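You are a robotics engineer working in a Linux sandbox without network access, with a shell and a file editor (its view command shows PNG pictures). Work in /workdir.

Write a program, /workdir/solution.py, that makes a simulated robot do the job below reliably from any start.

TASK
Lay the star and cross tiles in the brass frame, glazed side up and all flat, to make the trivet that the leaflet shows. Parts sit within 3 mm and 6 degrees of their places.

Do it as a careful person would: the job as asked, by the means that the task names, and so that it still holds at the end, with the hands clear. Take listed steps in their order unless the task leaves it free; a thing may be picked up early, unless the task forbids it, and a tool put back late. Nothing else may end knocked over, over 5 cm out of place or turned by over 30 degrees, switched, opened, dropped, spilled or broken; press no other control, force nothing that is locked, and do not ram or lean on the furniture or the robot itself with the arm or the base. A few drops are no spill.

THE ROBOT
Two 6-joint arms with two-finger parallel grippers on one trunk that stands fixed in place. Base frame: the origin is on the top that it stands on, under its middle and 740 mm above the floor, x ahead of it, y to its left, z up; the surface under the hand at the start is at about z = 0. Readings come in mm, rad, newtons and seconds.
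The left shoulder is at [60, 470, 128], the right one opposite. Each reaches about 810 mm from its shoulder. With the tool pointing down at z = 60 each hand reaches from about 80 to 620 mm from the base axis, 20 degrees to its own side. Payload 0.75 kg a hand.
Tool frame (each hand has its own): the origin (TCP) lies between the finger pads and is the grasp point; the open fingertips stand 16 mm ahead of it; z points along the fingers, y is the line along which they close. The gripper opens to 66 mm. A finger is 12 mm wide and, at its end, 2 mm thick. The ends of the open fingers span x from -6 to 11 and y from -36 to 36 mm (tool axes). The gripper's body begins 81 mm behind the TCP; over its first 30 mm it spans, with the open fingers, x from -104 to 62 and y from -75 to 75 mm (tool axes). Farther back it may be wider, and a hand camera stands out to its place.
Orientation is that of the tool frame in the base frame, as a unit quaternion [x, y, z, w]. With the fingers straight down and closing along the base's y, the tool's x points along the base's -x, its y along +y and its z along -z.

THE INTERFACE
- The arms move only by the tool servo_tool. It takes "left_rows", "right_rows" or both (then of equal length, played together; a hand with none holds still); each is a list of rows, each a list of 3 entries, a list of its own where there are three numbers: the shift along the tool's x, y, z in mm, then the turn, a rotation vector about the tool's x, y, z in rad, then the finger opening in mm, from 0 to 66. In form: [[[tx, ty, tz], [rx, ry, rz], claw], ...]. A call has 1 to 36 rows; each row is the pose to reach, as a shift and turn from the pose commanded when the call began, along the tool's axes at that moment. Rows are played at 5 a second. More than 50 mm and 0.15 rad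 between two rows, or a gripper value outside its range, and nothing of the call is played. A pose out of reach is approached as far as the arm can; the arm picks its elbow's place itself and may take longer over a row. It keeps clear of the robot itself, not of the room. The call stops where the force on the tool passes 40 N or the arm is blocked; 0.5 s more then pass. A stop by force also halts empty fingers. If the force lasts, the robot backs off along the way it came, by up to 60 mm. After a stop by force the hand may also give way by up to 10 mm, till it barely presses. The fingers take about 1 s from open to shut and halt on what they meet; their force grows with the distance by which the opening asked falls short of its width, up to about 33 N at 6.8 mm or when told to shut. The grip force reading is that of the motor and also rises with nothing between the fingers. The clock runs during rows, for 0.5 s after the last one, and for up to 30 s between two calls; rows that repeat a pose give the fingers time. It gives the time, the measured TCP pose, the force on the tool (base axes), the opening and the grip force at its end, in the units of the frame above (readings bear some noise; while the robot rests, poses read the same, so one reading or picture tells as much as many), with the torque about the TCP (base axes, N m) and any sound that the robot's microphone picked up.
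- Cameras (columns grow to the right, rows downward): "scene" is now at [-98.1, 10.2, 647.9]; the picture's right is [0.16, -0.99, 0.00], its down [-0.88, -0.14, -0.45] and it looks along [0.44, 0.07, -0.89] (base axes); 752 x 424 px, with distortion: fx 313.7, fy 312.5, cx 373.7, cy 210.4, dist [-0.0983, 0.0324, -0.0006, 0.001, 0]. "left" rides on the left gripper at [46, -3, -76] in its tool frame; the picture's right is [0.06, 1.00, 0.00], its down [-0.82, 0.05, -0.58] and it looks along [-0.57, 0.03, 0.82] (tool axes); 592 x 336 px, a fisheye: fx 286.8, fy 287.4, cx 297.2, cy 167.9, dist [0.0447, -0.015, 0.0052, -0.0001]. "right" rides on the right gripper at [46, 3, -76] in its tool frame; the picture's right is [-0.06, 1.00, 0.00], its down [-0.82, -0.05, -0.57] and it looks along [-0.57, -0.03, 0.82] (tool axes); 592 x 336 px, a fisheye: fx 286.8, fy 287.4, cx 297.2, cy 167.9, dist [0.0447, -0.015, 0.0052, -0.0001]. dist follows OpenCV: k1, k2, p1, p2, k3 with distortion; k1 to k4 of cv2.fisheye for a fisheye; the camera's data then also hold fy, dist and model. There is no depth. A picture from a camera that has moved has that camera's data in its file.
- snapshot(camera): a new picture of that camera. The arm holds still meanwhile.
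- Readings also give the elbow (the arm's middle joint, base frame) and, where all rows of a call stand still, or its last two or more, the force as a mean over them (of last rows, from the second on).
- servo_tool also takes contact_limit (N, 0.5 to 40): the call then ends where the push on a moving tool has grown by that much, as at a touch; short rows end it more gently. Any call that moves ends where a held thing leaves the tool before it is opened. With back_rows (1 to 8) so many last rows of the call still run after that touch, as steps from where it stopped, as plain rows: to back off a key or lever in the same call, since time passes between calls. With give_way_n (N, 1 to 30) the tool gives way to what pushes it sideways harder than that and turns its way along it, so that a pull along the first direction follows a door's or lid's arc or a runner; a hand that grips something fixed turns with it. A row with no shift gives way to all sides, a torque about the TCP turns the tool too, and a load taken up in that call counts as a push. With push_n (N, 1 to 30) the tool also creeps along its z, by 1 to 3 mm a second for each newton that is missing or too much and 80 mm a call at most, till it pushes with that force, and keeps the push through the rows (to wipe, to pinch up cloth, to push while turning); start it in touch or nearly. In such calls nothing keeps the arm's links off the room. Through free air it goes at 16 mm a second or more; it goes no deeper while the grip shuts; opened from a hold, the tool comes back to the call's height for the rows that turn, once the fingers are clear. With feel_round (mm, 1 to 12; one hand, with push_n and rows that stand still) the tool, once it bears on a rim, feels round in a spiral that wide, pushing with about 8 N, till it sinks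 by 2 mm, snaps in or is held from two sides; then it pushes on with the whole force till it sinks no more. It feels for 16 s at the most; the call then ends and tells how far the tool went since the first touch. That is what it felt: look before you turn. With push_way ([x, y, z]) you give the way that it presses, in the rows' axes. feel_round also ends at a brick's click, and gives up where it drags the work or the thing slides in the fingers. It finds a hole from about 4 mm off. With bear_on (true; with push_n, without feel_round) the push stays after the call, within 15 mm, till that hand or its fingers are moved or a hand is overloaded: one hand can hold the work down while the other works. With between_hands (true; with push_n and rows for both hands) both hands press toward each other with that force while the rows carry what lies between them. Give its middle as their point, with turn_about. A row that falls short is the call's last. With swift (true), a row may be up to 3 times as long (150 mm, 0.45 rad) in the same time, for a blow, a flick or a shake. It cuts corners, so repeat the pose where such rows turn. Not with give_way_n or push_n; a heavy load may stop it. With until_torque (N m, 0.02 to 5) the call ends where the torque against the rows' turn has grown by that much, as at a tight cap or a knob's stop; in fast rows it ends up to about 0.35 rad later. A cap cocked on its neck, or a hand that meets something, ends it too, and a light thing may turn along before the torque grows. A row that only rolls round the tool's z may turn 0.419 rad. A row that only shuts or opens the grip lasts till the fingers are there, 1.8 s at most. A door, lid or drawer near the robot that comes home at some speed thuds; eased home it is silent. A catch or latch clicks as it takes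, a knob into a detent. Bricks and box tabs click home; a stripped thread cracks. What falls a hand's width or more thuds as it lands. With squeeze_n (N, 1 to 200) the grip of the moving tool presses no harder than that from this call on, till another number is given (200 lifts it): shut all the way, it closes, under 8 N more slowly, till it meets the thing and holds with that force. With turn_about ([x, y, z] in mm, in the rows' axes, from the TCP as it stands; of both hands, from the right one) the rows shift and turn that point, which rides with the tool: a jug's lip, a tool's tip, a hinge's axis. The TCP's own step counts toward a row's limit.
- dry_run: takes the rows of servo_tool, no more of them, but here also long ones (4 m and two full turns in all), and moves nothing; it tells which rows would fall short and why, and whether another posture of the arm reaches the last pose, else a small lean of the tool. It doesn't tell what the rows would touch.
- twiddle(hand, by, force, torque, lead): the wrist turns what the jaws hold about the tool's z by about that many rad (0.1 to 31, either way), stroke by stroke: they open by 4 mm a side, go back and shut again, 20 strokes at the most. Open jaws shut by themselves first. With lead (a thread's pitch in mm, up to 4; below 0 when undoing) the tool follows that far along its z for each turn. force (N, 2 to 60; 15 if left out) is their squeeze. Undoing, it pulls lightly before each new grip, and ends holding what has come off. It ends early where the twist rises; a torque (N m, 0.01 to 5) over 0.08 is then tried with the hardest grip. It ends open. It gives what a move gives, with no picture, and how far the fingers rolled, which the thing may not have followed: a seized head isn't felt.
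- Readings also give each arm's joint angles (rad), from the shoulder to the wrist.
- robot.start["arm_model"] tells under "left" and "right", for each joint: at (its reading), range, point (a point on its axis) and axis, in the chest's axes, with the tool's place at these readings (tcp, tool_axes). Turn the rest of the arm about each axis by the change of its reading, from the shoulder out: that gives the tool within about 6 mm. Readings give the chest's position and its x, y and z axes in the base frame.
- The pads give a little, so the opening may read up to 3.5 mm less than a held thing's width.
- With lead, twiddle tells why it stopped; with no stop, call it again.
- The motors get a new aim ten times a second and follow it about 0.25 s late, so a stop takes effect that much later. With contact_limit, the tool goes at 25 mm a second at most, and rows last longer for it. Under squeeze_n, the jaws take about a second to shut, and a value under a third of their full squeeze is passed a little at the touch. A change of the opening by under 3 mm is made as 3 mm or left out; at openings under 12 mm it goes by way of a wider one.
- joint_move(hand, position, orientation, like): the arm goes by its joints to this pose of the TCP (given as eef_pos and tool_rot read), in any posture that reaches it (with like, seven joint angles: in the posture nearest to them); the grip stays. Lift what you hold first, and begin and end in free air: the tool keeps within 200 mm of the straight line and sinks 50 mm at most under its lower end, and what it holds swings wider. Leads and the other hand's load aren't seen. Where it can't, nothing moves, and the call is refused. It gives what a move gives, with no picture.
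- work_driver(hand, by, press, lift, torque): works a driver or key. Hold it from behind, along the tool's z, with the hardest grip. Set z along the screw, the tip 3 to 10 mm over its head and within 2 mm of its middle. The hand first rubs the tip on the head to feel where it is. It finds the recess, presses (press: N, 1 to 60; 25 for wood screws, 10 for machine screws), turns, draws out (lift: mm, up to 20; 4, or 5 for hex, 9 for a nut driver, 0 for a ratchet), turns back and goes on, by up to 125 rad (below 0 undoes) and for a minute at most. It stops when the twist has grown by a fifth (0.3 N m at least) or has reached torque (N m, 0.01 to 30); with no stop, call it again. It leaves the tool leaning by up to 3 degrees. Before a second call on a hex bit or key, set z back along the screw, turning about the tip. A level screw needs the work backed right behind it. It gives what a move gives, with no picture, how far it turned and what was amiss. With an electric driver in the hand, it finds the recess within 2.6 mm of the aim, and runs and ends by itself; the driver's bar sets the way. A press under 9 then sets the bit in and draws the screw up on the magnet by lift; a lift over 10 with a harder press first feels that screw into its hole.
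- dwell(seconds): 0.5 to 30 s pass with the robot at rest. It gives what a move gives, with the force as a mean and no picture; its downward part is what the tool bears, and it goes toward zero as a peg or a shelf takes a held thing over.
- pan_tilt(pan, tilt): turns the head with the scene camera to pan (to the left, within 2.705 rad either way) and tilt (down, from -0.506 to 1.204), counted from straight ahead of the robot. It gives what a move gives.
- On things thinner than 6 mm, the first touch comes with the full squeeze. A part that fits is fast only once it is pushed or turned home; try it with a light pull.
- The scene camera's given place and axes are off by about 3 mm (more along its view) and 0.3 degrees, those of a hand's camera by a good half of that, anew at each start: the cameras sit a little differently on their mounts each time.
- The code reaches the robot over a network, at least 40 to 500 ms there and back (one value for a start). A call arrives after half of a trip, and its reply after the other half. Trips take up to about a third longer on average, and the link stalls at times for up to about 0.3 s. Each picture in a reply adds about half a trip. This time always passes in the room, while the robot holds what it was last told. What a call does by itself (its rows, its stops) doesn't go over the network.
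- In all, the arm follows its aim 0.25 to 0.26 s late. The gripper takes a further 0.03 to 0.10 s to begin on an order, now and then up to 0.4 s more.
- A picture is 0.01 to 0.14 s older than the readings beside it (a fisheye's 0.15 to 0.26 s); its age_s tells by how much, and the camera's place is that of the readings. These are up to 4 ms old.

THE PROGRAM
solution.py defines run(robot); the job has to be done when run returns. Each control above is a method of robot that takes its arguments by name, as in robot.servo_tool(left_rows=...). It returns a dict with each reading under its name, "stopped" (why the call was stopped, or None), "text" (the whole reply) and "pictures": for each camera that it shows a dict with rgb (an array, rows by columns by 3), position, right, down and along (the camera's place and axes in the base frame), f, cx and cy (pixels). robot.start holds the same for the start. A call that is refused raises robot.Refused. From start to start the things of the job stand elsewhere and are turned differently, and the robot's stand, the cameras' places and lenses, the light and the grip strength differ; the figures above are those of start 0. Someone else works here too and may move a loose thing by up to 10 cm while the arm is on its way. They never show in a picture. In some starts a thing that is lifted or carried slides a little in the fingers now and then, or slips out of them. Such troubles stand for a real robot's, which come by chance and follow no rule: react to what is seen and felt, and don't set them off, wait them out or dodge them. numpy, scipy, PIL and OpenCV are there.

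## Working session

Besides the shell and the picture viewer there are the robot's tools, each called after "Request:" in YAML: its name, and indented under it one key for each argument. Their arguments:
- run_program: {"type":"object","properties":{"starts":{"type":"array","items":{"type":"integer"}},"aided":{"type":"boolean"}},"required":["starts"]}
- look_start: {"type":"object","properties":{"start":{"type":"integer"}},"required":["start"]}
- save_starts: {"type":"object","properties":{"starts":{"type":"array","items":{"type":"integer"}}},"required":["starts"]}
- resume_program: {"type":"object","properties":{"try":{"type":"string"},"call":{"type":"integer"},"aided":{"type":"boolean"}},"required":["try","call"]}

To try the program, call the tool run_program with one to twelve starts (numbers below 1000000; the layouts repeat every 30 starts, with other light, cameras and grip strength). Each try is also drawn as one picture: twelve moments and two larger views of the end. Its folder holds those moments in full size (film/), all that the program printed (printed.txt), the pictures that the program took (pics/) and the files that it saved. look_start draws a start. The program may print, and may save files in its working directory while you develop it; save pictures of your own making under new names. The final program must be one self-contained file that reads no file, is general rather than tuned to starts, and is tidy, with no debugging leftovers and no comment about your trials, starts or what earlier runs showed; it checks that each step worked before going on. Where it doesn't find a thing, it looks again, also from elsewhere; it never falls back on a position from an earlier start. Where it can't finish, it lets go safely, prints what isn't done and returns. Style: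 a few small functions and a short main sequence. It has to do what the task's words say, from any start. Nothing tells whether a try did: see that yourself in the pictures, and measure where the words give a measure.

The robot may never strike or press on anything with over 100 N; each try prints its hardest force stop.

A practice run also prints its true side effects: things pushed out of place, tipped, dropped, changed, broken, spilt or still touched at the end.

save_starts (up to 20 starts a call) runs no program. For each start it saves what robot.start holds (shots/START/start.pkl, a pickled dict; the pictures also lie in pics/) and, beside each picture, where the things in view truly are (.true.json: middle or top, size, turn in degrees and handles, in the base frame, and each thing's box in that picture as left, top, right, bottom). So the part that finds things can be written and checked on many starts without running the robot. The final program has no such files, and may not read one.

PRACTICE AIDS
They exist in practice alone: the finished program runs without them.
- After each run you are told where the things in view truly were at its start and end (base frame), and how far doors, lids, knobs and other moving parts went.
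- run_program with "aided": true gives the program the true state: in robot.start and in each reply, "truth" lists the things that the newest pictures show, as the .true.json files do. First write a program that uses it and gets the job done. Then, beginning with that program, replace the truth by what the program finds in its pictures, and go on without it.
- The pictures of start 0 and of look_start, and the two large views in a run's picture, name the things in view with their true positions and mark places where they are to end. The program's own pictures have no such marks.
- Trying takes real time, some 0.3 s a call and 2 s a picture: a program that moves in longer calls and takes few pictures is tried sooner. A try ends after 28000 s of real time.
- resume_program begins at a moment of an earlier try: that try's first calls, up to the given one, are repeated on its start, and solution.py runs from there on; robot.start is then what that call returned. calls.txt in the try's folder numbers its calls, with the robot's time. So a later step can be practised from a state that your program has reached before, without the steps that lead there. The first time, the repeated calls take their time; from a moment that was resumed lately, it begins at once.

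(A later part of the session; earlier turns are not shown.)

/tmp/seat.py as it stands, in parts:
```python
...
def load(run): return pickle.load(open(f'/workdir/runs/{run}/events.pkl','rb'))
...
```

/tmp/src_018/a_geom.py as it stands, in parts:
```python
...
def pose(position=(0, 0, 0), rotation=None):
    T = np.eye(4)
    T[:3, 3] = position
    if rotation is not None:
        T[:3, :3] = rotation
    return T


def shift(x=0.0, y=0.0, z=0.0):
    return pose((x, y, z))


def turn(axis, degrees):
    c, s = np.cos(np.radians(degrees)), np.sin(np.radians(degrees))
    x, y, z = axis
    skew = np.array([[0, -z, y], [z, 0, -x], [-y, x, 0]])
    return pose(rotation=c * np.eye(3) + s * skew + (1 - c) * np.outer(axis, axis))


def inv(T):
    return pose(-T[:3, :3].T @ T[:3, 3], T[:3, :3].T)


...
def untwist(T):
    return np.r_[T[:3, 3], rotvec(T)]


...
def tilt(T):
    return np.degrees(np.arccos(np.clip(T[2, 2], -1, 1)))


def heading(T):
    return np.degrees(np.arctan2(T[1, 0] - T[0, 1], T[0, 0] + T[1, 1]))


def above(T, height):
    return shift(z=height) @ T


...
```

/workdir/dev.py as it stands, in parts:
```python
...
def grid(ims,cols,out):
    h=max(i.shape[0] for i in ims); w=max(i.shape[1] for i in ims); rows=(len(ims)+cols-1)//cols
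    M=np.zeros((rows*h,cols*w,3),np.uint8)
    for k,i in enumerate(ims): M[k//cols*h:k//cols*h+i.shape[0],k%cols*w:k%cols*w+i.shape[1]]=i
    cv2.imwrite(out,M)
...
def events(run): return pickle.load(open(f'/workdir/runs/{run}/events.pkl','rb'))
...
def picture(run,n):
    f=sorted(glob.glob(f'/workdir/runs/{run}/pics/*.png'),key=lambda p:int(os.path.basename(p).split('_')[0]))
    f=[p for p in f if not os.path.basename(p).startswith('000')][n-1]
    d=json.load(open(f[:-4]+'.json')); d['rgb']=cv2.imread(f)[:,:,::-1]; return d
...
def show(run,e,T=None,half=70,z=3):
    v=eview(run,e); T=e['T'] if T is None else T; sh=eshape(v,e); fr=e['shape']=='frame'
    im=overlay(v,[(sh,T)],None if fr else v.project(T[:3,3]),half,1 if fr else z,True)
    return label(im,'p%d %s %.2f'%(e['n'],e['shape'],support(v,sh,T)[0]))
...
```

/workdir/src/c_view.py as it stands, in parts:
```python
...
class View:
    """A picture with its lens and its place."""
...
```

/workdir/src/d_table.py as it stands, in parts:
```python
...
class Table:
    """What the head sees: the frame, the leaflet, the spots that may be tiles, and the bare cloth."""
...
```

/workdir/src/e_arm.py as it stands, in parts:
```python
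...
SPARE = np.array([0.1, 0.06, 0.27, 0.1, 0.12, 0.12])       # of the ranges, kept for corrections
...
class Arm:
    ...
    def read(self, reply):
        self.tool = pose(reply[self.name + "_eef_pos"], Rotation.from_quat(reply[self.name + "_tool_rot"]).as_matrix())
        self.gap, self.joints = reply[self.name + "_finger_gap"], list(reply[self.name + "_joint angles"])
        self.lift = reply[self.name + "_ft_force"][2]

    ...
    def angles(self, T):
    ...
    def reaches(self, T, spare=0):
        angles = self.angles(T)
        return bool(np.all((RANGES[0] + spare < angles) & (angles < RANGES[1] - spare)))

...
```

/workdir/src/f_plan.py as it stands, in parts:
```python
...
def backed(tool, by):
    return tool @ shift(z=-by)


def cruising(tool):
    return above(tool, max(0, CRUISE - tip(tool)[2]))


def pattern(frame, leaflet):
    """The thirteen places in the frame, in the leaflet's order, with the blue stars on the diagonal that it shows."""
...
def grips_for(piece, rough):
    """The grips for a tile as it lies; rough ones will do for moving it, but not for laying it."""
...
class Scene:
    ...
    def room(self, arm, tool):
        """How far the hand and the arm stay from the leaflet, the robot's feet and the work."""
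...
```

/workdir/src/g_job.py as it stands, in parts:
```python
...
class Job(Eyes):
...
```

Request:
run_program:
  starts: [12,27,42,57,20,10]
  aided: true

```text
start 12: the program ran to its end; ended at 3020 s after 1158 calls; force stops 0; side effects: none; picture: runs/026_start12/film.png
truly, at the start (base frame, mm): brass trivet frame middle [537.0, -32.0, 10.0], turned -83.0 degrees; black corner tile middle [465.0, -413.0, 16.0], turned -159.0 degrees; teal edge tile middle [441.0, -326.0, 16.0], turned 120.0 degrees; blue star tile middle [612.0, -419.0, 16.0], turned -164.0 degrees; black corner tile middle [419.0, 147.0, 7.0], turned 145.0 degrees; teal edge tile middle [630.0, 246.0, 16.0], turned -122.0 degrees; white star tile middle [608.0, -303.0, 16.0], turned 96.0 degrees; black corner tile middle [523.0, -252.0, 16.0], turned 140.0 degrees; teal edge tile middle [437.0, -167.0, 12.0], turned -84.0 degrees; blue star tile middle [678.0, 120.0, 13.0], turned 14.0 degrees; black corner tile middle [586.0, 118.0, 16.0], turned -102.0 degrees; teal edge tile middle [435.0, 380.0, 11.0], turned 13.0 degrees; white star tile middle [616.0, 386.0, 14.0], turned 27.0 degrees; yellow cross tile middle [609.0, -206.0, 16.0], turned 99.0 degrees; trivet leaflet middle [270.0, -35.0, 133.0], turned 91.0 degrees; brown felt board middle [556.0, -302.0, 5.0], turned 89.0 degrees
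truly, at the end (base frame, mm): brass trivet frame middle [470.0, -13.0, 10.0], turned -89.0 degrees; black corner tile middle [421.0, -64.0, 16.0], turned 0.0 degrees; teal edge tile middle [471.0, -63.0, 16.0], turned 1.0 degrees; blue star tile middle [503.0, -46.0, 16.0], turned -89.0 degrees; black corner tile middle [421.0, 36.0, 16.0], turned -90.0 degrees; teal edge tile middle [420.0, -12.0, 16.0], turned -89.0 degrees; white star tile middle [608.0, -303.0, 16.0], turned 96.0 degrees; black corner tile middle [521.0, -63.0, 16.0], turned 89.0 degrees; teal edge tile middle [519.0, -12.0, 16.0], turned 90.0 degrees; blue star tile middle [678.0, 120.0, 13.0], turned 14.0 degrees; black corner tile middle [519.0, 37.0, 16.0], turned -178.0 degrees; teal edge tile middle [469.0, 37.0, 16.0], turned -179.0 degrees; white star tile middle [616.0, 386.0, 14.0], turned 27.0 degrees; yellow cross tile middle [609.0, -206.0, 16.0], turned 99.0 degrees; brown felt board middle [556.0, -302.0, 5.0], turned 89.0 degrees
Looked again 1 x because the left arm didn't get there: stopped in row 12 (left hand): the held thing left the tool; the commanded pose is now the measured one.
Looked again 2 x because the hand doesn't come to rest where it should.
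Looked again 29 x because there is no way to take the blue star tile.
Not done: 1 x blue star not laid; 2 x white star not laid; 1 x cross not laid

start 27: the program ran to its end; ended at 3402 s after 1381 calls; force stops 0; side effects: tv star0 is still touched; picture: runs/026_start27/film.png
truly, at the start (base frame, mm): brass trivet frame middle [645.0, -21.0, 10.0], turned -19.0 degrees; black corner tile middle [446.0, -232.0, 13.0], turned -8.0 degrees; teal edge tile middle [506.0, -306.0, 16.0], turned 159.0 degrees; blue star tile middle [644.0, -444.0, 16.0], turned -92.0 degrees; black corner tile middle [543.0, 179.0, 16.0], turned -98.0 degrees; teal edge tile middle [423.0, 264.0, 16.0], turned -75.0 degrees; white star tile middle [433.0, -411.0, 16.0], turned -131.0 degrees; black corner tile middle [429.0, -303.0, 0.0], turned 80.0 degrees; teal edge tile middle [495.0, -165.0, 16.0], turned 65.0 degrees; blue star tile middle [633.0, 138.0, 16.0], turned 155.0 degrees; black corner tile middle [416.0, 188.0, 16.0], turned -119.0 degrees; teal edge tile middle [619.0, 239.0, 16.0], turned 154.0 degrees; white star tile middle [607.0, 332.0, 16.0], turned 111.0 degrees; yellow cross tile middle [674.0, -342.0, 13.0], turned -73.0 degrees; trivet leaflet middle [268.0, 20.0, 133.0], turned 91.0 degrees; brown felt board middle [553.0, -306.0, 5.0], turned 82.0 degrees
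truly, at the end (base frame, mm): brass trivet frame middle [487.0, -2.0, 10.0], turned -4.0 degrees; black corner tile middle [435.0, -48.0, 16.0], turned -5.0 degrees; teal edge tile middle [484.0, -51.0, 16.0], turned -8.0 degrees; blue star tile middle [624.0, -374.0, 16.0], turned -76.0 degrees; black corner tile middle [440.0, 53.0, 16.0], turned -94.0 degrees; teal edge tile middle [437.0, 3.0, 16.0], turned -95.0 degrees; white star tile middle [433.0, -411.0, 16.0], turned -131.0 degrees; black corner tile middle [533.0, -56.0, 16.0], turned 85.0 degrees; teal edge tile middle [538.0, -6.0, 16.0], turned 86.0 degrees; blue star tile middle [633.0, 138.0, 16.0], turned 155.0 degrees; black corner tile middle [539.0, 44.0, 16.0], turned 177.0 degrees; teal edge tile middle [491.0, 48.0, 16.0], turned 176.0 degrees; white star tile middle [607.0, 332.0, 16.0], turned 111.0 degrees; yellow cross tile middle [675.0, -341.0, 13.0], turned -73.0 degrees; brown felt board middle [553.0, -306.0, 5.0], turned 82.0 degrees; brass weight of 500 g middle [650.0, -800.0, 39.0], turned -90.0 degrees
TIME UP

start 42: the program ran to its end; ended at 3418 s after 1069 calls; force stops 0; side effects: none; picture: runs/026_start42/film.png
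truly, at the start (base frame, mm): brass trivet frame middle [537.0, -32.0, 10.0], turned -83.0 degrees; black corner tile middle [465.0, -413.0, 16.0], turned -159.0 degrees; teal edge tile middle [441.0, -326.0, 16.0], turned 120.0 degrees; blue star tile middle [612.0, -419.0, 16.0], turned -164.0 degrees; black corner tile middle [419.0, 147.0, 7.0], turned 145.0 degrees; teal edge tile middle [630.0, 246.0, 16.0], turned -122.0 degrees; white star tile middle [608.0, -303.0, 16.0], turned 96.0 degrees; black corner tile middle [523.0, -252.0, 16.0], turned 140.0 degrees; teal edge tile middle [437.0, -167.0, 12.0], turned -84.0 degrees; blue star tile middle [678.0, 120.0, 13.0], turned 14.0 degrees; black corner tile middle [586.0, 118.0, 16.0], turned -102.0 degrees; teal edge tile middle [435.0, 380.0, 11.0], turned 13.0 degrees; white star tile middle [616.0, 386.0, 14.0], turned 27.0 degrees; yellow cross tile middle [609.0, -206.0, 16.0], turned 99.0 degrees; trivet leaflet middle [270.0, -35.0, 133.0], turned 91.0 degrees; red felt board middle [555.0, 235.0, 5.0], turned 90.0 degrees
truly, at the end (base frame, mm): brass trivet frame middle [537.0, -32.0, 10.0], turned -83.0 degrees; black corner tile middle [465.0, -413.0, 16.0], turned -159.0 degrees; teal edge tile middle [441.0, -326.0, 16.0], turned 120.0 degrees; blue star tile middle [612.0, -419.0, 16.0], turned -164.0 degrees; black corner tile middle [419.0, 147.0, 7.0], turned 145.0 degrees; teal edge tile middle [630.0, 246.0, 16.0], turned -122.0 degrees; white star tile middle [608.0, -303.0, 16.0], turned 96.0 degrees; black corner tile middle [493.0, -88.0, 16.0], turned 6.0 degrees; teal edge tile middle [437.0, -167.0, 12.0], turned -84.0 degrees; blue star tile middle [678.0, 120.0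, 13.0], turned 14.0 degrees; black corner tile middle [586.0, 118.0, 16.0], turned -102.0 degrees; teal edge tile middle [435.0, 380.0, 11.0], turned 13.0 degrees; yellow cross tile middle [609.0, -206.0, 16.0], turned 99.0 degrees; trivet leaflet middle [270.0, -35.0, 133.0], turned 91.0 degrees; red felt board middle [555.0, 235.0, 5.0], turned 90.0 degrees; brown felt board middle [556.0, -302.0, 5.0], turned 89.0 degrees
TIME UP

start 57: the program ran to its end; ended at 3405 s after 1069 calls; force stops 0; side effects: none; picture: runs/026_start57/film.png
truly, at the start (base frame, mm): brass trivet frame middle [645.0, -21.0, 10.0], turned -19.0 degrees; black corner tile middle [446.0, -232.0, 13.0], turned -8.0 degrees; teal edge tile middle [506.0, -306.0, 16.0], turned 159.0 degrees; black corner tile middle [543.0, 179.0, 16.0], turned -98.0 degrees; teal edge tile middle [423.0, 264.0, 16.0], turned -75.0 degrees; white star tile middle [433.0, -411.0, 16.0], turned -131.0 degrees; black corner tile middle [429.0, -303.0, 0.0], turned 80.0 degrees; teal edge tile middle [495.0, -165.0, 16.0], turned 65.0 degrees; blue star tile middle [633.0, 138.0, 16.0], turned 155.0 degrees; black corner tile middle [416.0, 188.0, 16.0], turned -119.0 degrees; teal edge tile middle [619.0, 239.0, 16.0], turned 154.0 degrees; white star tile middle [607.0, 332.0, 16.0], turned 111.0 degrees; yellow cross tile middle [674.0, -342.0, 13.0], turned -73.0 degrees; trivet leaflet middle [268.0, 20.0, 133.0], turned 91.0 degrees; red felt board middle [555.0, 235.0, 5.0], turned 90.0 degrees; brown felt board middle [553.0, -306.0, 5.0], turned 82.0 degrees
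truly, at the end (base frame, mm): brass trivet frame middle [456.0, -2.0, 10.0], turned 1.0 degrees; black corner tile middle [508.0, -48.0, 16.0], turned 90.0 degrees; teal edge tile middle [506.0, -306.0, 16.0], turned 159.0 degrees; blue star tile middle [644.0, -444.0, 16.0], turned -92.0 degrees; black corner tile middle [410.0, 46.0, 16.0], turned -84.0 degrees; teal edge tile middle [344.0, 408.0, 7.0], turned -175.0 degrees; white star tile middle [433.0, -411.0, 16.0], turned -131.0 degrees; black corner tile middle [407.0, -54.0, 16.0], turned 1.0 degrees; teal edge tile middle [495.0, -165.0, 16.0], turned 65.0 degrees; blue star tile middle [632.0, 138.0, 16.0], turned 155.0 degrees; black corner tile middle [505.0, 46.0, 16.0], turned -176.0 degrees; teal edge tile middle [619.0, 240.0, 16.0], turned 154.0 degrees; white star tile middle [608.0, 333.0, 16.0], turned 111.0 degrees; yellow cross tile middle [674.0, -342.0, 13.0], turned -73.0 degrees; trivet leaflet middle [268.0, 20.0, 133.0], turned 91.0 degrees; red felt board middle [555.0, 236.0, 5.0], turned 90.0 degrees
TIME UP

start 20: the program ran to its end; ended at 1765 s after 630 calls; force stops 0; side effects: none; picture: runs/026_start20/film.png
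truly, at the start (base frame, mm): brass trivet frame middle [336.0, -37.0, 10.0], turned 179.0 degrees; black corner tile middle [354.0, 357.0, 16.0], turned 145.0 degrees; teal edge tile middle [164.0, 94.0, 7.0], turned 87.0 degrees; blue star tile middle [198.0, 387.0, 13.0], turned 54.0 degrees; black corner tile middle [357.0, -438.0, 0.0], turned -165.0 degrees; teal edge tile middle [272.0, -263.0, 16.0], turned -33.0 degrees; white star tile middle [279.0, 218.0, 16.0], turned 148.0 degrees; black corner tile middle [157.0, 265.0, 7.0], turned 99.0 degrees; teal edge tile middle [373.0, 229.0, 16.0], turned 83.0 degrees; blue star tile middle [374.0, -315.0, 16.0], turned 98.0 degrees; black corner tile middle [256.0, -186.0, 16.0], turned -54.0 degrees; teal edge tile middle [193.0, -251.0, 16.0], turned 113.0 degrees; white star tile middle [276.0, -436.0, 13.0], turned -73.0 degrees; yellow cross tile middle [258.0, 111.0, 16.0], turned -132.0 degrees; brown felt board middle [288.0, 234.0, 5.0], turned -87.0 degrees; trivet leaflet middle [562.0, 11.0, 133.0], turned -97.0 degrees
truly, at the end (base frame, mm): brass trivet frame middle [336.0, -37.0, 10.0], turned 179.0 degrees; black corner tile middle [287.0, 14.0, 16.0], turned -91.0 degrees; teal edge tile middle [337.0, 13.0, 16.0], turned 179.0 degrees; blue star tile middle [304.0, -4.0, 16.0], turned -136.0 degrees; black corner tile middle [385.0, -88.0, 16.0], turned 90.0 degrees; teal edge tile middle [336.0, -87.0, 16.0], turned -1.0 degrees; white star tile middle [369.0, -5.0, 16.0], turned 0.0 degrees; black corner tile middle [386.0, 13.0, 16.0], turned -180.0 degrees; teal edge tile middle [286.0, -37.0, 16.0], turned -91.0 degrees; blue star tile middle [368.0, -71.0, 16.0], turned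 134.0 degrees; black corner tile middle [286.0, -86.0, 16.0], turned 0.0 degrees; teal edge tile middle [385.0, -38.0, 16.0], turned 89.0 degrees; white star tile middle [303.0, -71.0, 16.0], turned -1.0 degrees; yellow cross tile middle [336.0, -39.0, 16.0], turned -91.0 degrees; red felt board middle [301.0, -281.0, 5.0], turned -88.0 degrees; brown felt board middle [289.0, 234.0, 5.0], turned -87.0 degrees
Looked again 1 x because there is no room to lay the corner tile.
The trivet is laid.

start 10: the program ran to its end; ended at 1428 s after 603 calls; force stops 0; side effects: none; picture: runs/026_start10/film.png
truly, at the start (base frame, mm): brass trivet frame middle [250.0, -13.0, 10.0], turned -83.0 degrees; black corner tile middle [341.0, 291.0, 16.0], turned 94.0 degrees; teal edge tile middle [346.0, 396.0, 12.0], turned 1.0 degrees; blue star tile middle [242.0, 381.0, 16.0], turned -44.0 degrees; black corner tile middle [283.0, -194.0, 16.0], turned 137.0 degrees; teal edge tile middle [424.0, -364.0, 14.0], turned -2.0 degrees; white star tile middle [222.0, 262.0, 16.0], turned 85.0 degrees; black corner tile middle [390.0, 203.0, 16.0], turned 2.0 degrees; teal edge tile middle [403.0, 116.0, 16.0], turned -129.0 degrees; blue star tile middle [191.0, -276.0, 14.0], turned -58.0 degrees; black corner tile middle [420.0, -126.0, 7.0], turned 35.0 degrees; teal edge tile middle [213.0, -174.0, 16.0], turned -123.0 degrees; white star tile middle [351.0, -435.0, 16.0], turned -169.0 degrees; yellow cross tile middle [285.0, 141.0, 16.0], turned -42.0 degrees; red felt board middle [309.0, -297.0, 5.0], turned -93.0 degrees; brown felt board middle [295.0, 245.0, 5.0], turned -90.0 degrees
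truly, at the end (base frame, mm): brass trivet frame middle [250.0, -13.0, 10.0], turned -83.0 degrees; black corner tile middle [194.0, 31.0, 16.0], turned -84.0 degrees; teal edge tile middle [244.0, 37.0, 16.0], turned -173.0 degrees; blue star tile middle [213.0, 17.0, 16.0], turned -84.0 degrees; black corner tile middle [305.0, -56.0, 16.0], turned 97.0 degrees; teal edge tile middle [299.0, -6.0, 16.0], turned 96.0 degrees; white star tile middle [278.0, 24.0, 16.0], turned 96.0 degrees; black corner tile middle [294.0, 43.0, 16.0], turned -173.0 degrees; teal edge tile middle [200.0, -17.0, 16.0], turned -83.0 degrees; blue star tile middle [287.0, -40.0, 16.0], turned -84.0 degrees; black corner tile middle [206.0, -69.0, 16.0], turned 7.0 degrees; teal edge tile middle [257.0, -63.0, 16.0], turned 7.0 degrees; white star tile middle [221.0, -49.0, 16.0], turned -83.0 degrees; yellow cross tile middle [249.0, -12.0, 16.0], turned 7.0 degrees; red felt board middle [309.0, -297.0, 5.0], turned -93.0 degrees; brown felt board middle [295.0, 245.0, 5.0], turned -90.0 degrees
The trivet is laid.
```

```bash
cd /workdir && for s in 12 27; do echo == $s; grep -E "SLIDE|DRAW|SETBACK|TAKE|LAY |SET DOWN|PLAN|NUDGE|PICK|TRUE" runs/026_start$s/trace.txt | sed -E "s/ c[0-9]+ / /; s/, \('(brown|red|triv).*//; s/held off.*//; s/ t0.0//g; s/ w [0-9.]+ open [0-9.]+//" | tr -s ' ' | awk '{k=$0; sub(/^ *[0-9]+ p[0-9]+ /,"",k); if(k~/^TRUE/){if(k==last)next; last=k} print}' | cut -c1-130 | head -62; done
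```

```text
== 12
 22 p1 TRUE [('brass', [537, -32], -83)
 153 p14 PLAN [(5, 2, 'r'), (10, 1, 'l'), (13, 3, 'r'), (80, 0, None)]
 168 p15 PLAN [(6, 2, 'r'), (10, 1, 'l'), (16, 3, 'r'), (80, 0, None)]
 184 p16 PLAN [(6, 2, 'r'), (11, 1, 'l'), (16, 3, 'r'), (80, 0, None)]
 184 p16 SLIDE [-60. 15. 0.] unease 520 -> 161 ['[537.4 -35.4 10.9] h6.4 t1.5', '[538.2 -28.5 10.5] h5.6 t1.1']
 184 p16 DRAW left [-30.8 32.8 0. ]
 289 p28 TRUE [('brass', [506, -1], -88)
 289 p28 DRAW right [-21.5 -23. 0. ]
 364 p38 TRUE [('brass', [486, -22], -88)
 364 p38 DRAW left [-11.2 12.7 0. ]
 442 p51 TRUE [('brass', [474, -9], -89)
 442 p51 DRAW right [-4.4 -4.9 0. ]
 513 p62 TRUE [('brass', [470, -13], -89)
 513 p62 PLAN [(8, 2, 'r'), (9, 1, 'l'), (9, 3, 'r'), (15, 0, 'l')]
 513 p62 TAKE right corner [ 468. -414.4 14. ] tilt 4 lean 16 cost 3.0
 541 p67 LAY 2 
 571 p72 PLAN [(9, 1, 'l'), (9, 3, 'r'), (15, 0, 'l')]
 589 p73 PLAN [(9, 1, 'l'), (9, 3, 'r'), (15, 0, 'l')]
 589 p73 TAKE left corner [422.2 144. 2.3] tilt 6 lean 16 cost 5.6
 616 p78 LAY 1 
 672 p90 PLAN [(9, 3, 'r'), (15, 0, 'l')]
 672 p90 TAKE right corner [ 525.2 -251. 13.9] tilt 4 lean 24 cost 6.9
 710 p95 LAY 3 
 745 p102 PLAN [(15, 0, 'l')]
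 745 p102 TAKE left corner [587.8 115.6 16.2] tilt 1 lean 32 cost 12.8
 789 p110 LAY 0 
 824 p117 PLAN [(5, 4, 'l'), (8, 6, 'r'), (41, 5, None), (46, 7, None)]
 824 p117 TAKE left edge [437.3 380.5 9.7] tilt 29 lean 16 cost 3.3
 857 p122 LAY 4 
 921 p135 PLAN [(8, 6, 'r'), (41, 5, None), (46, 7, None)]
 921 p135 TAKE right edge [ 444.3 -325.9 14.4] tilt 2 lean 16 cost 5.4
 958 p140 LAY 6 
1005 p147 PLAN [(41, 5, None), (46, 7, None)]
1016 p148 TAKE left edge [631. 244.8 17.4] tilt 1 lean 24 cost 6.5
1052 p153 SET DOWN [532. 436. 9.2] lean 24 tile tilt 0
1083 p155 PLAN [(11, 5, 'l'), (46, 7, None)]
1083 p155 TAKE left edge [529.8 439.5 5.9] tilt 2 lean 8 cost 4.8
1109 p159 SETBACK the left arm didn't get there: stopped in row 12 (left hand): the held thing left the tool; the commanded pose i
1217 p168 TAKE left edge [530.8 498. 2.9] tilt 98 lean 90 cost -1.4
1308 p190 SETBACK the hand doesn't come to rest where it should
1332 p192 TAKE left edge [538.2 507.8 18.4] tilt 78 lean 90 cost -0.3
1422 p213 SET DOWN [436. 484. 12.7] lean 3 tile tilt 87
1465 p217 PLAN [(10, 5, 'l'), (46, 7, None)]
1473 p218 PLAN [(11, 5, 'l'), (46, 7, None)]
1473 p218 TAKE left edge [446.7 472.2 6.1] tilt 2 lean 8 cost 5.0
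1504 p223 LAY 5 
1569 p233 PLAN [(46, 7, None)]
1579 p234 TAKE right edge [ 439.5 -164.8 9.4] tilt 22 lean 0 cost 4.8
1615 p239 SET DOWN [ 388. -476. 9.] lean 0 tile tilt 1
1651 p241 PLAN [(19, 7, 'r')]
1651 p241 TAKE right edge [ 391.5 -476.7 6.2] tilt 1 lean 32 cost 13.6
1675 p246 LAY 7 
1750 p260 NUDGE 7 [-2.5 -0.5 -0.1] [-0. -0. 0.6]
1818 p276 SETBACK the hand doesn't come to rest where it should
1865 p279 NUDGE 7 [-2.4 -0.6 -0.1] [0. 0. 0.7]
1925 p294 PLAN [(14, 9, 'r'), (35, 8, None)]
1925 p294 TAKE right blue star [ 613.6 -420. 16.4] tilt 2 lean 16 cost 8.3
1970 p301 LAY 9 
2020 p307 PLAN [(35, 8, None)]
2033 p308 SETBACK there is no way to take the blue star tile
2052 p310 PLAN [(34, 8, None)]
2062 p311 SETBACK there is no way to take the blue star tile
== 27
 20 p1 TRUE [('brass', [645, -21], -19)
 246 p24 TAKE left edge [423.3 271.3 11.8] tilt 92 lean 90 cost -1.6
 275 p29 SET DOWN [340. 436. 13.2] lean 3 tile tilt 89
 323 p34 TAKE left corner [416.8 196.7 9.9] tilt 90 lean 90 cost -1.1
 350 p39 SET DOWN [436. 460. 14.5] lean 3 tile tilt 91
 396 p44 TAKE right corner [ 432.5 -302. -2.6] tilt 92 lean 90 cost -1.5
 425 p49 SET DOWN [ 316. -356. 13.] lean 0 tile tilt 88
 463 p53 PLAN [(13, 2, 'r'), (26, 1, 'l'), (80, 0, None), (80, 3, None)]
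 470 p54 PLAN [(14, 2, 'r'), (26, 1, 'l'), (80, 0, None), (80, 3, None)]
 486 p55 PLAN [(14, 2, 'r'), (45, 1, None), (80, 0, None), (80, 3, None)]
 486 p55 SLIDE [-160. 15. 0.] unease 1239 -> 202 ['[643.3 -25.3 4. ] h-22.3 t5.4', '[646.3 -15.2 15.8] h-20.3 t2.0']
 486 p55 DRAW right [-35.4 -27.8 0. ]
 588 p72 SETBACK the frame isn't where it was
 608 p73 TRUE [('brass', [617, -43], -14)
 608 p73 PLAN [(7, 2, 'r'), (80, 0, None), (80, 1, None), (80, 3, None)]
 618 p74 PLAN [(8, 2, 'r'), (80, 0, None), (80, 1, None), (80, 3, None)]
 633 p75 PLAN [(8, 2, 'r'), (80, 0, None), (80, 1, None), (80, 3, None)]
 633 p75 SLIDE [-140. 30. 0.] unease 1173 -> 368 ['[614.8 -46.3 4.3] h-17.9 t5.4', '[619.1 -36.4 15. ] h-15.9 t2.0']
 633 p75 DRAW left [-32.9 30.7 0. ]
 757 p97 SETBACK the frame isn't where it was
 778 p98 TRUE [('brass', [593, -18], -8)
 778 p98 PLAN [(7, 2, 'r'), (13, 1, 'l'), (80, 0, None), (80, 3, None)]
 789 p99 PLAN [(7, 2, 'r'), (13, 1, 'l'), (80, 0, None), (80, 3, None)]
 804 p100 PLAN [(7, 2, 'r'), (20, 1, 'l'), (80, 0, None), (80, 3, None)]
 804 p100 SLIDE [-120. 30. 0.] unease 964 -> 177 ['[593. -19.5 4.9] h-12.0 t5.2', '[595. -10.8 15. ] h-9.9 t2.1']
 804 p100 DRAW right [-34. -29.5 0. ]
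 906 p110 TRUE [('brass', [576, -31], -7)
 906 p110 DRAW left [-32. 31.6 0. ]
 919 p111 SETBACK the frame isn't where it was
 943 p112 PLAN [(4, 2, 'r'), (15, 1, 'l'), (49, 3, None), (80, 0, None)]
 954 p113 PLAN [(4, 2, 'r'), (15, 1, 'l'), (49, 3, None), (80, 0, None)]
 970 p114 PLAN [(4, 2, 'r'), (44, 1, None), (49, 3, None), (80, 0, None)]
 970 p114 SLIDE [-100. 15. 0.] unease 729 -> 352 ['[575.7 -33. 4.6] h-11.1 t5.1', '[577.5 -24.3 14.9] h-8.8 t2.0']
 970 p114 DRAW left [-32. 31.6 0. ]
1060 p130 SETBACK the frame isn't where it was
1081 p131 TRUE [('brass', [551, -6], -5)
1081 p131 PLAN [(4, 2, 'r'), (6, 1, 'l'), (50, 3, None), (53, 0, None)]
1091 p132 PLAN [(4, 2, 'r'), (6, 1, 'l'), (50, 3, None), (53, 0, None)]
1091 p132 TAKE right corner [ 324.4 -362.1 6.1] tilt 6 lean 16 cost 2.4
1128 p140 LAY 2 
1167 p149 NUDGE 2 [ 4.6 -0.6 -0.2] [-0. 0. -0.]
1232 p169 PLAN [(6, 1, 'l'), (50, 3, None), (53, 0, None)]
1246 p170 PLAN [(9, 1, 'l'), (50, 3, None), (80, 0, None)]
1246 p170 SLIDE [-80. 15. 0.] unease 572 -> 144 ['[553.3 -6.1 5.3] h-8.7 t4.8', '[554.6 -1.1 12.4] h-7.0 t2.3']
1246 p170 DRAW right [-32.4 -31.3 0. ]
1350 p180 TRUE [('brass', [518, -38], -5)
1350 p180 DRAW left [-29.9 33.6 0. ]
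1434 p195 TRUE [('brass', [487, -2], -5)
1434 p195 DRAW left [-15.3 17. 0. ]
1446 p196 SETBACK the frame isn't where it was
1466 p197 PLAN [(4, 1, 'l'), (13, 0, 'l'), (37, 3, None)]
1476 p198 PLAN [(5, 1, 'l'), (37, 3, None), (44, 0, None)]
1476 p198 TAKE left corner [545.8 182.5 14.5] tilt 5 lean 16 cost 3.7
1506 p205 LAY 1 
1530 p210 PLAN [(37, 3, None), (80, 0, None)]
1547 p211 PLAN [(37, 3, None), (80, 0, None)]
1547 p211 SLIDE [-20. 15. 0.] unease 358 -> 140 ['[486.3 -3.2 4.1] h-8.7 t4.3', '[488.8 6.2 14.3] h-6.3 t1.9']
1547 p211 DRAW left [-16.4 18.2 0. ]
1604 p216 SETBACK the frame isn't where it was
1627 p217 PLAN [(13, 0, 'l'), (37, 3, None)]
1637 p218 PLAN [(37, 3, None), (44, 0, None)]
1647 p219 TAKE right corner [ 449.1 -227.2 11.2] tilt 32 lean 8 cost 2.6
```

```bash
cd /workdir && f() { grep -E "SLIDE|DRAW|SETBACK|TAKE|LAY |SET DOWN|NUDGE|PICK|TRUE|CHECK" runs/026_start$1/trace.txt | sed -E "s/ c[0-9]+ / /; s/, \('(brown|red|triv).*//; s/held off.*//; s/ t0.0//g; s/ w [0-9.]+ open [0-9.]+//; s/ \['\[.*//" | tr -s ' ' | awk '{k=$0; sub(/^ *[0-9]+ p[0-9]+ /,"",k); if(k~/^TRUE/){if(k==last)next; last=k} else {if(k==prev)next; prev=k} print}' | cut -c1-100; }; f 27 | sed -n '36,70p'; echo == 42; f 42 | head -14;  echo == 57; f 57 | head -60
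```

```text
1506 p205 LAY 1 
1547 p211 SLIDE [-20. 15. 0.] unease 358 -> 140
1547 p211 DRAW left [-16.4 18.2 0. ]
1604 p216 SETBACK the frame isn't where it was
1647 p219 TAKE right corner [ 449.1 -227.2 11.2] tilt 32 lean 8 cost 2.6
1691 p226 SET DOWN [ 340. -332. 9.2] lean 9 tile tilt 4
1740 p229 TAKE right corner [ 344.1 -345.3 6.6] tilt 5 lean 24 cost 6.2
1766 p234 LAY 3 
1824 p244 TAKE left corner [427.6 437.1 3.9] tilt 5 lean 0 cost 0.2
1858 p251 SET DOWN [388. 484. 9.] lean 0 tile tilt 1
1884 p253 TAKE left corner [389.6 478.2 5.2] tilt 4 lean 32 cost 16.6
1910 p258 LAY 0 
1947 p267 TAKE right edge [ 509.7 -303.3 15.3] tilt 3 lean 16 cost 3.2
1980 p272 LAY 6 
2018 p279 NUDGE 2 [ 2.6 -0.8 -0.1] [-0. -0. -0.1]
2025 p280 NUDGE 3 [ 2.4 0.6 -0. ] [ 0. 0. -1.4]
2030 p281 TAKE left edge [342.9 412.8 4.4] tilt 5 lean 16 cost 6.4
2068 p288 LAY 5 
2103 p296 CHECK 2
2120 p297 NUDGE 2 [ 3. -0.8 -0.1] [-0. -0. -0.]
2124 p298 TAKE left edge [619.9 242.7 13.4] tilt 4 lean 24 cost 10.7
2163 p305 LAY 4 
2194 p312 CHECK 1
2201 p313 NUDGE 4 [2.8 2.7 0.2] [ 0.2 0.4 -6.7]
2262 p333 CHECK 1
2269 p334 TAKE right edge [ 498.6 -159.6 14.6] tilt 2 lean 32 cost 19.0
2301 p339 LAY 7 
2312 p339 SETBACK the right arm didn't get there: stopped in row 5 (right hand): the arm was blocked
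2320 p340 SET DOWN [ 388. -500. 4.8] lean 18 tile tilt 175
2377 p344 TAKE right edge [ 376.3 -513.8 6.4] tilt 3 lean 32 cost 17.2
2403 p349 LAY 7 
2435 p356 CHECK 0
2452 p357 SETBACK the frame isn't where it was
2470 p358 TRUE [('brass', [487, -2], -4)
2470 p358 CHECK 0
== 42
 22 p1 TRUE [('brass', [537, -32], -83)
 200 p17 TAKE right corner [ 524.4 -251.7 15.7] tilt 5 lean 8 cost 2.1
 233 p22 LAY 2 
 302 p35 CHECK 2
 326 p37 SLIDE [-60. 15. 0.] unease 499 -> 143
 326 p37 DRAW left [-30.5 33.1 0. ]
 417 p52 SETBACK the hand doesn't come to rest where it should
 464 p55 SLIDE [-60. 15. 0.] unease 499 -> 143
 464 p55 DRAW left [-30.5 33.1 0. ]
 555 p70 SETBACK the hand doesn't come to rest where it should
 603 p73 SLIDE [-60. 15. 0.] unease 500 -> 144
 603 p73 DRAW left [-30.5 33.1 0. ]
 693 p88 SETBACK the hand doesn't come to rest where it should
 740 p91 SLIDE [-60. 15. 0.] unease 501 -> 144
== 57
 22 p1 TRUE [('brass', [645, -21], -19)
 282 p30 TAKE left edge [424.4 272.3 11.8] tilt 92 lean 90 cost -1.6
 310 p35 SET DOWN [340. 436. 13.3] lean 3 tile tilt 89
 357 p40 TAKE left corner [416.9 197. 9.7] tilt 90 lean 90 cost -1.0
 385 p45 SET DOWN [436. 460. 14.5] lean 3 tile tilt 90
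 430 p50 TAKE right corner [ 432.9 -296.7 -0. ] tilt 92 lean 90 cost -1.5
 458 p55 SET DOWN [ 340. -356. 13.] lean 0 tile tilt 90
 518 p61 SLIDE [-130. 15. 0.] unease 1241 -> 258
 518 p61 DRAW right [-35.3 -27.9 0. ]
 630 p74 TRUE [('brass', [612, -45], -14)
 630 p74 DRAW left [-32.9 30.7 0. ]
 643 p75 SETBACK the frame isn't where it was
 692 p78 SLIDE [-100. 30. 0.] unease 1190 -> 500
 692 p78 DRAW left [-32.9 30.7 0. ]
 815 p103 SETBACK the frame isn't where it was
 835 p104 TRUE [('brass', [589, -21], -8)
 862 p106 SLIDE [-70. 30. 0.] unease 1158 -> 324
 862 p106 DRAW right [-24.8 -21.7 0. ]
 968 p117 TRUE [('brass', [561, -44], -7)
 968 p117 DRAW left [-31.4 32.2 0. ]
 981 p118 SETBACK the frame isn't where it was
1077 p124 SLIDE [-40. 30. 0.] unease 660 -> 499
1077 p124 DRAW left [-31.4 32.2 0. ]
1160 p138 SETBACK the frame isn't where it was
1181 p139 TRUE [('brass', [540, -22], -5)
1206 p141 SLIDE [-20. 30. 0.] unease 622 -> 322
1206 p141 DRAW left [-24.7 25.4 0. ]
1293 p152 TRUE [('brass', [516, 3], -5)
1303 p153 TAKE right corner [ 347.8 -362.6 6.2] tilt 5 lean 8 cost 0.9
1336 p158 LAY 2 
1380 p164 TAKE left corner [547.8 179.9 18.3] tilt 4 lean 16 cost 3.8
1414 p172 LAY 1 
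1464 p185 SLIDE [-40. 15. 0.] unease 462 -> 152
1464 p185 DRAW right [-11.2 -12. 0. ]
1526 p191 SETBACK the frame isn't where it was
1548 p192 TRUE [('brass', [510, -3], -5)
1572 p194 SLIDE [-40. 15. 0.] unease 455 -> 139
1572 p194 DRAW right [-11.3 -12. 0. ]
1668 p205 TRUE [('brass', [498, -17], -6)
1668 p205 DRAW left [-27.9 30.7 0. ]
1681 p206 SETBACK the frame isn't where it was
1727 p209 SLIDE [-30. 30. 0.] unease 374 -> 133
1727 p209 DRAW left [-28.5 31.4 0. ]
1843 p223 TRUE [('brass', [472, 16], -1)
1852 p224 TAKE left corner [428.2 438.2 3.6] tilt 5 lean 16 cost 2.9
1906 p238 LAY 0 
1964 p255 SETBACK the hand doesn't come to rest where it should
1972 p256 SET DOWN [268. 364. 9.3] lean 12 tile tilt 1
2035 p260 TAKE left corner [272.5 379.1 3.2] tilt 7 lean 16 cost 7.7
2077 p268 LAY 0 
2141 p280 TAKE right corner [ 448.6 -227.2 11.1] tilt 32 lean 8 cost 2.5
2182 p287 SET DOWN [ 364. -356. 9.2] lean 9 tile tilt 3
2223 p290 TAKE right corner [ 357.3 -357.7 6.1] tilt 4 lean 32 cost 11.8
2262 p298 LAY 3 
2294 p305 SLIDE [ 0. -30. 0.] unease 355 -> 164
2294 p305 DRAW left [ 14.9 -16.3 -0. ]
2294 p305 SETBACK the frame is out of reach
2353 p308 SLIDE [ 0. -30. 0.] unease 350 -> 159
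2353 p308 DRAW left [ 14.9 -16.3 -0. ]
2353 p308 SETBACK the frame is out of reach
```

```bash
cd /workdir && export OMP_NUM_THREADS=1 OPENBLAS_NUM_THREADS=1
cat > /tmp/r10.py <<'E'
exec(open('/workdir/dev.py').read())
class R: pass
np.set_printoptions(precision=2)
r=R(); r.start=pickle.load(open(f'shots/27/start.pkl','rb'))
j=Job(r); j.table=Table(View(picture('026_start27',1))); j.places=pattern(j.table.frame,j.table.leaflet)
E=[e for e in events('026_start27') if e['kind']=='reloc' and e['shape']=='frame' and e['n']==211]
F=E[-1]['T']; print(untwist(F),j.table.leaflet[:2,3],heading(j.table.leaflet))
a=j.arms[0]
for F in (F,shift(*F[:2,3],9)@turn(Z,-5)):
  for tool,w,c in grips_for(j.places[0],False):
    T=F@j.places[0].pose@tool
    ts=(T,above(T,25),cruising(backed(T,25)))
    if a.reaches(T): print('%4.0f %4.0f'%(180-tilt(T),np.degrees(np.arctan2(-T[1,2],-T[0,2]))),round(c),a.angles(T),[int(a.reaches(t,SPARE)) for t in ts],[round(j.room(a,t)) for t in ts])
  print()
E
python3 /tmp/r10.py; sed -n '/p339 LAY/,/p340 SET/p' runs/026_start27/trace.txt | cut -c1-150; grep -B7 "p72 SETBACK" runs/026_start27/trace.txt | cut -c1-120
```

```text
[488.79   6.23  14.3    0.02  -0.02  -0.11] [355.17  24.9 ] -177.87890360333856
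  17  178 2 [-0.77  0.98  0.64  0.21  1.3   2.45] [0, 0, 0] [15, 15, 17]
  25  177 4 [-0.8   0.86  0.91  0.34  1.07  2.34] [1, 1, 1] [20, 23, 26]
  33  176 7 [-0.83  0.79  1.09  0.51  0.88  2.17] [1, 1, 1] [21, 25, 30]
  41  175 11 [-0.86  0.75  1.24  0.75  0.75  1.95] [1, 1, 1] [5, 23, 22]
  39   85 11 [-0.53  1.02  0.68 -0.65  1.2   1.33] [0, 0, 0] [42, 67, 90]
  31   86 7 [-0.56  1.1   0.46 -0.48  1.34  1.18] [0, 0, 0] [56, 57, 68]
  41  175 16 [-0.86  0.75  1.21  0.73  0.76 -1.17] [1, 1, 1] [21, 24, 24]
  33  176 12 [-0.83  0.8   1.06  0.5   0.9  -0.95] [1, 1, 1] [21, 25, 31]
  25  177 9 [-0.8   0.88  0.87  0.33  1.09 -0.79] [1, 1, 1] [20, 22, 25]
  17  178 7 [-0.77  1.01  0.56  0.21  1.34 -0.68] [0, 0, 0] [13, 12, 13]
  31   86 12 [-0.56  1.08  0.52 -0.48  1.31 -1.94] [0, 0, 0] [32, 57, 73]
  39   85 16 [-0.52  1.01  0.71 -0.66  1.19 -1.79] [1, 0, 1] [12, 37, 60]

  16  175 2 [-0.76  0.98  0.67  0.18  1.28  2.43] [0, 0, 0] [18, 19, 21]
  24  175 4 [-0.79  0.86  0.92  0.31  1.05  2.32] [1, 1, 1] [22, 25, 29]
  32  175 7 [-0.83  0.79  1.1   0.48  0.87  2.16] [1, 1, 1] [22, 26, 32]
  40  175 11 [-0.86  0.76  1.24  0.72  0.74  1.93] [1, 1, 1] [2, 23, 24]
  40   85 11 [-0.52  1.01  0.73 -0.69  1.17  1.35] [1, 1, 1] [33, 58, 90]
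  32   85 7 [-0.55  1.08  0.54 -0.52  1.29  1.19] [0, 0, 0] [48, 65, 75]
  40  175 16 [-0.85  0.76  1.21  0.71  0.75 -1.19] [1, 1, 1] [21, 25, 26]
  32  175 12 [-0.82  0.8   1.07  0.47  0.89 -0.96] [1, 1, 1] [23, 26, 34]
  24  175 9 [-0.79  0.88  0.88  0.3   1.07 -0.8 ] [1, 1, 1] [22, 24, 28]
  16  175 7 [-0.76  1.01  0.6   0.18  1.32 -0.7 ] [0, 0, 0] [16, 16, 17]
  32   85 12 [-0.55  1.06  0.59 -0.52  1.27 -1.93] [0, 0, 0] [22, 47, 78]
  40   85 16 [-0.51  1.    0.76 -0.7   1.15 -1.78] [1, 1, 1] [2, 27, 58]

2301 c897 p339 LAY 7 held off [-0.6 -1.4 10.4] [  0.8 169.   -6.4]
2312 c899 p339 STOPPED stopped in row 5 (right hand): the arm was blocked (hand on something outside); the commanded pose is now the measured one
2312 c899 p339 SETBACK the right arm didn't get there: stopped in row 5 (right hand): the arm was blocked (hand on something outside); the commanded p
2313 c900 p339   glide l 0 to [294.  469.1 270.7] err [-0.5  0.6  3.4] [ 0.  -0.5  0.1] F [ 1.3 -0.1  1.2]
2314 c901 p339   grip 66.0 gap 65.8 force 0.1
2316 c902 p339   grip 0 gap 7.4 force 32.6
2318 c904 p339   glide r 0 to [ 447.2 -165.5  106.2] err [ 0.1  0.3 -0.5] [ 0.1 -0.6  0.4] F [-1.   1.9  7.1]
2320 c906 p340   free spot 70.1 0.9s
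2320 c906 p340 SET DOWN [ 388.  -500.     4.8] lean 18 tile tilt 175
 582 c203 p69   push [-11.8  -9.3   0. ] moved [-11.5  -8.5   2.2] F [15.5 12.8  5.5]
 582 c204 p70   reloc frame share 0.62 len 497 moved [-7.4 -6.   0.4] [-0.2 -0.4  1.1] 0.4s
 585 c205 p70   push [-11.8  -9.3   0. ] moved [-13.  -10.    3.8] F [ 6.5  5.1 10.4]
 585 c206 p71   reloc frame share 0.60 len 425 moved [-2.8 -2.4  0. ] [-0.1 -0.   0.5] 0.4s
 588 c207 p71   push [-10.3  -8.1   0. ] moved [-14.1 -15.2 -12.6] F [0.  0.  0.1]
 588 c208 p72   reloc frame share 0.30 len 66 moved [ -1.2 -10.   -0.4] [ 1.7  0.2 10.8] 0.3s
 588 c208 p72   reloc frame share 0.30 len 66 moved [ -1.2 -10.   -0.4] [ 1.7  0.2 10.8] 0.5s
 588 c208 p72 SETBACK the frame isn't where it was
```

```bash
cd /workdir && export OMP_NUM_THREADS=1 OPENBLAS_NUM_THREADS=1 && python3 - <<'E'
exec(open('/workdir/dev.py').read())
ims=[]
for run,n in (('026_start27',111),('026_start27',196),('026_start27',357),('026_start57',75)):
    e=[e for e in events(run) if e['kind']=='reloc' and e['n']==n][-1]
    ims.append(show(run,e)); print(n,e['share'],untwist(inv(e['T0'])@e['T']),e['place'][:3,3])
grid(ims,2,'v/a.png')
E
```

```text
111 0.2063529856861096 [10.51 -5.9   6.44 -0.07 -0.13 -0.05] [447.81  91.87 116.79]
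196 0.17844995286648616 [-29.05  10.12  -0.51   0.06  -0.11  -0.04] [402.27  82.5  155.49]
357 0.16584570548234093 [-30.91  -0.06  -3.09  -0.08  -0.07  -0.06] [443.6  121.62 119.84]
75 0.240881983565477 [ -1.88 -12.66   1.45  -0.02  -0.03  -0.08] [477.86  92.11 104.82]
```

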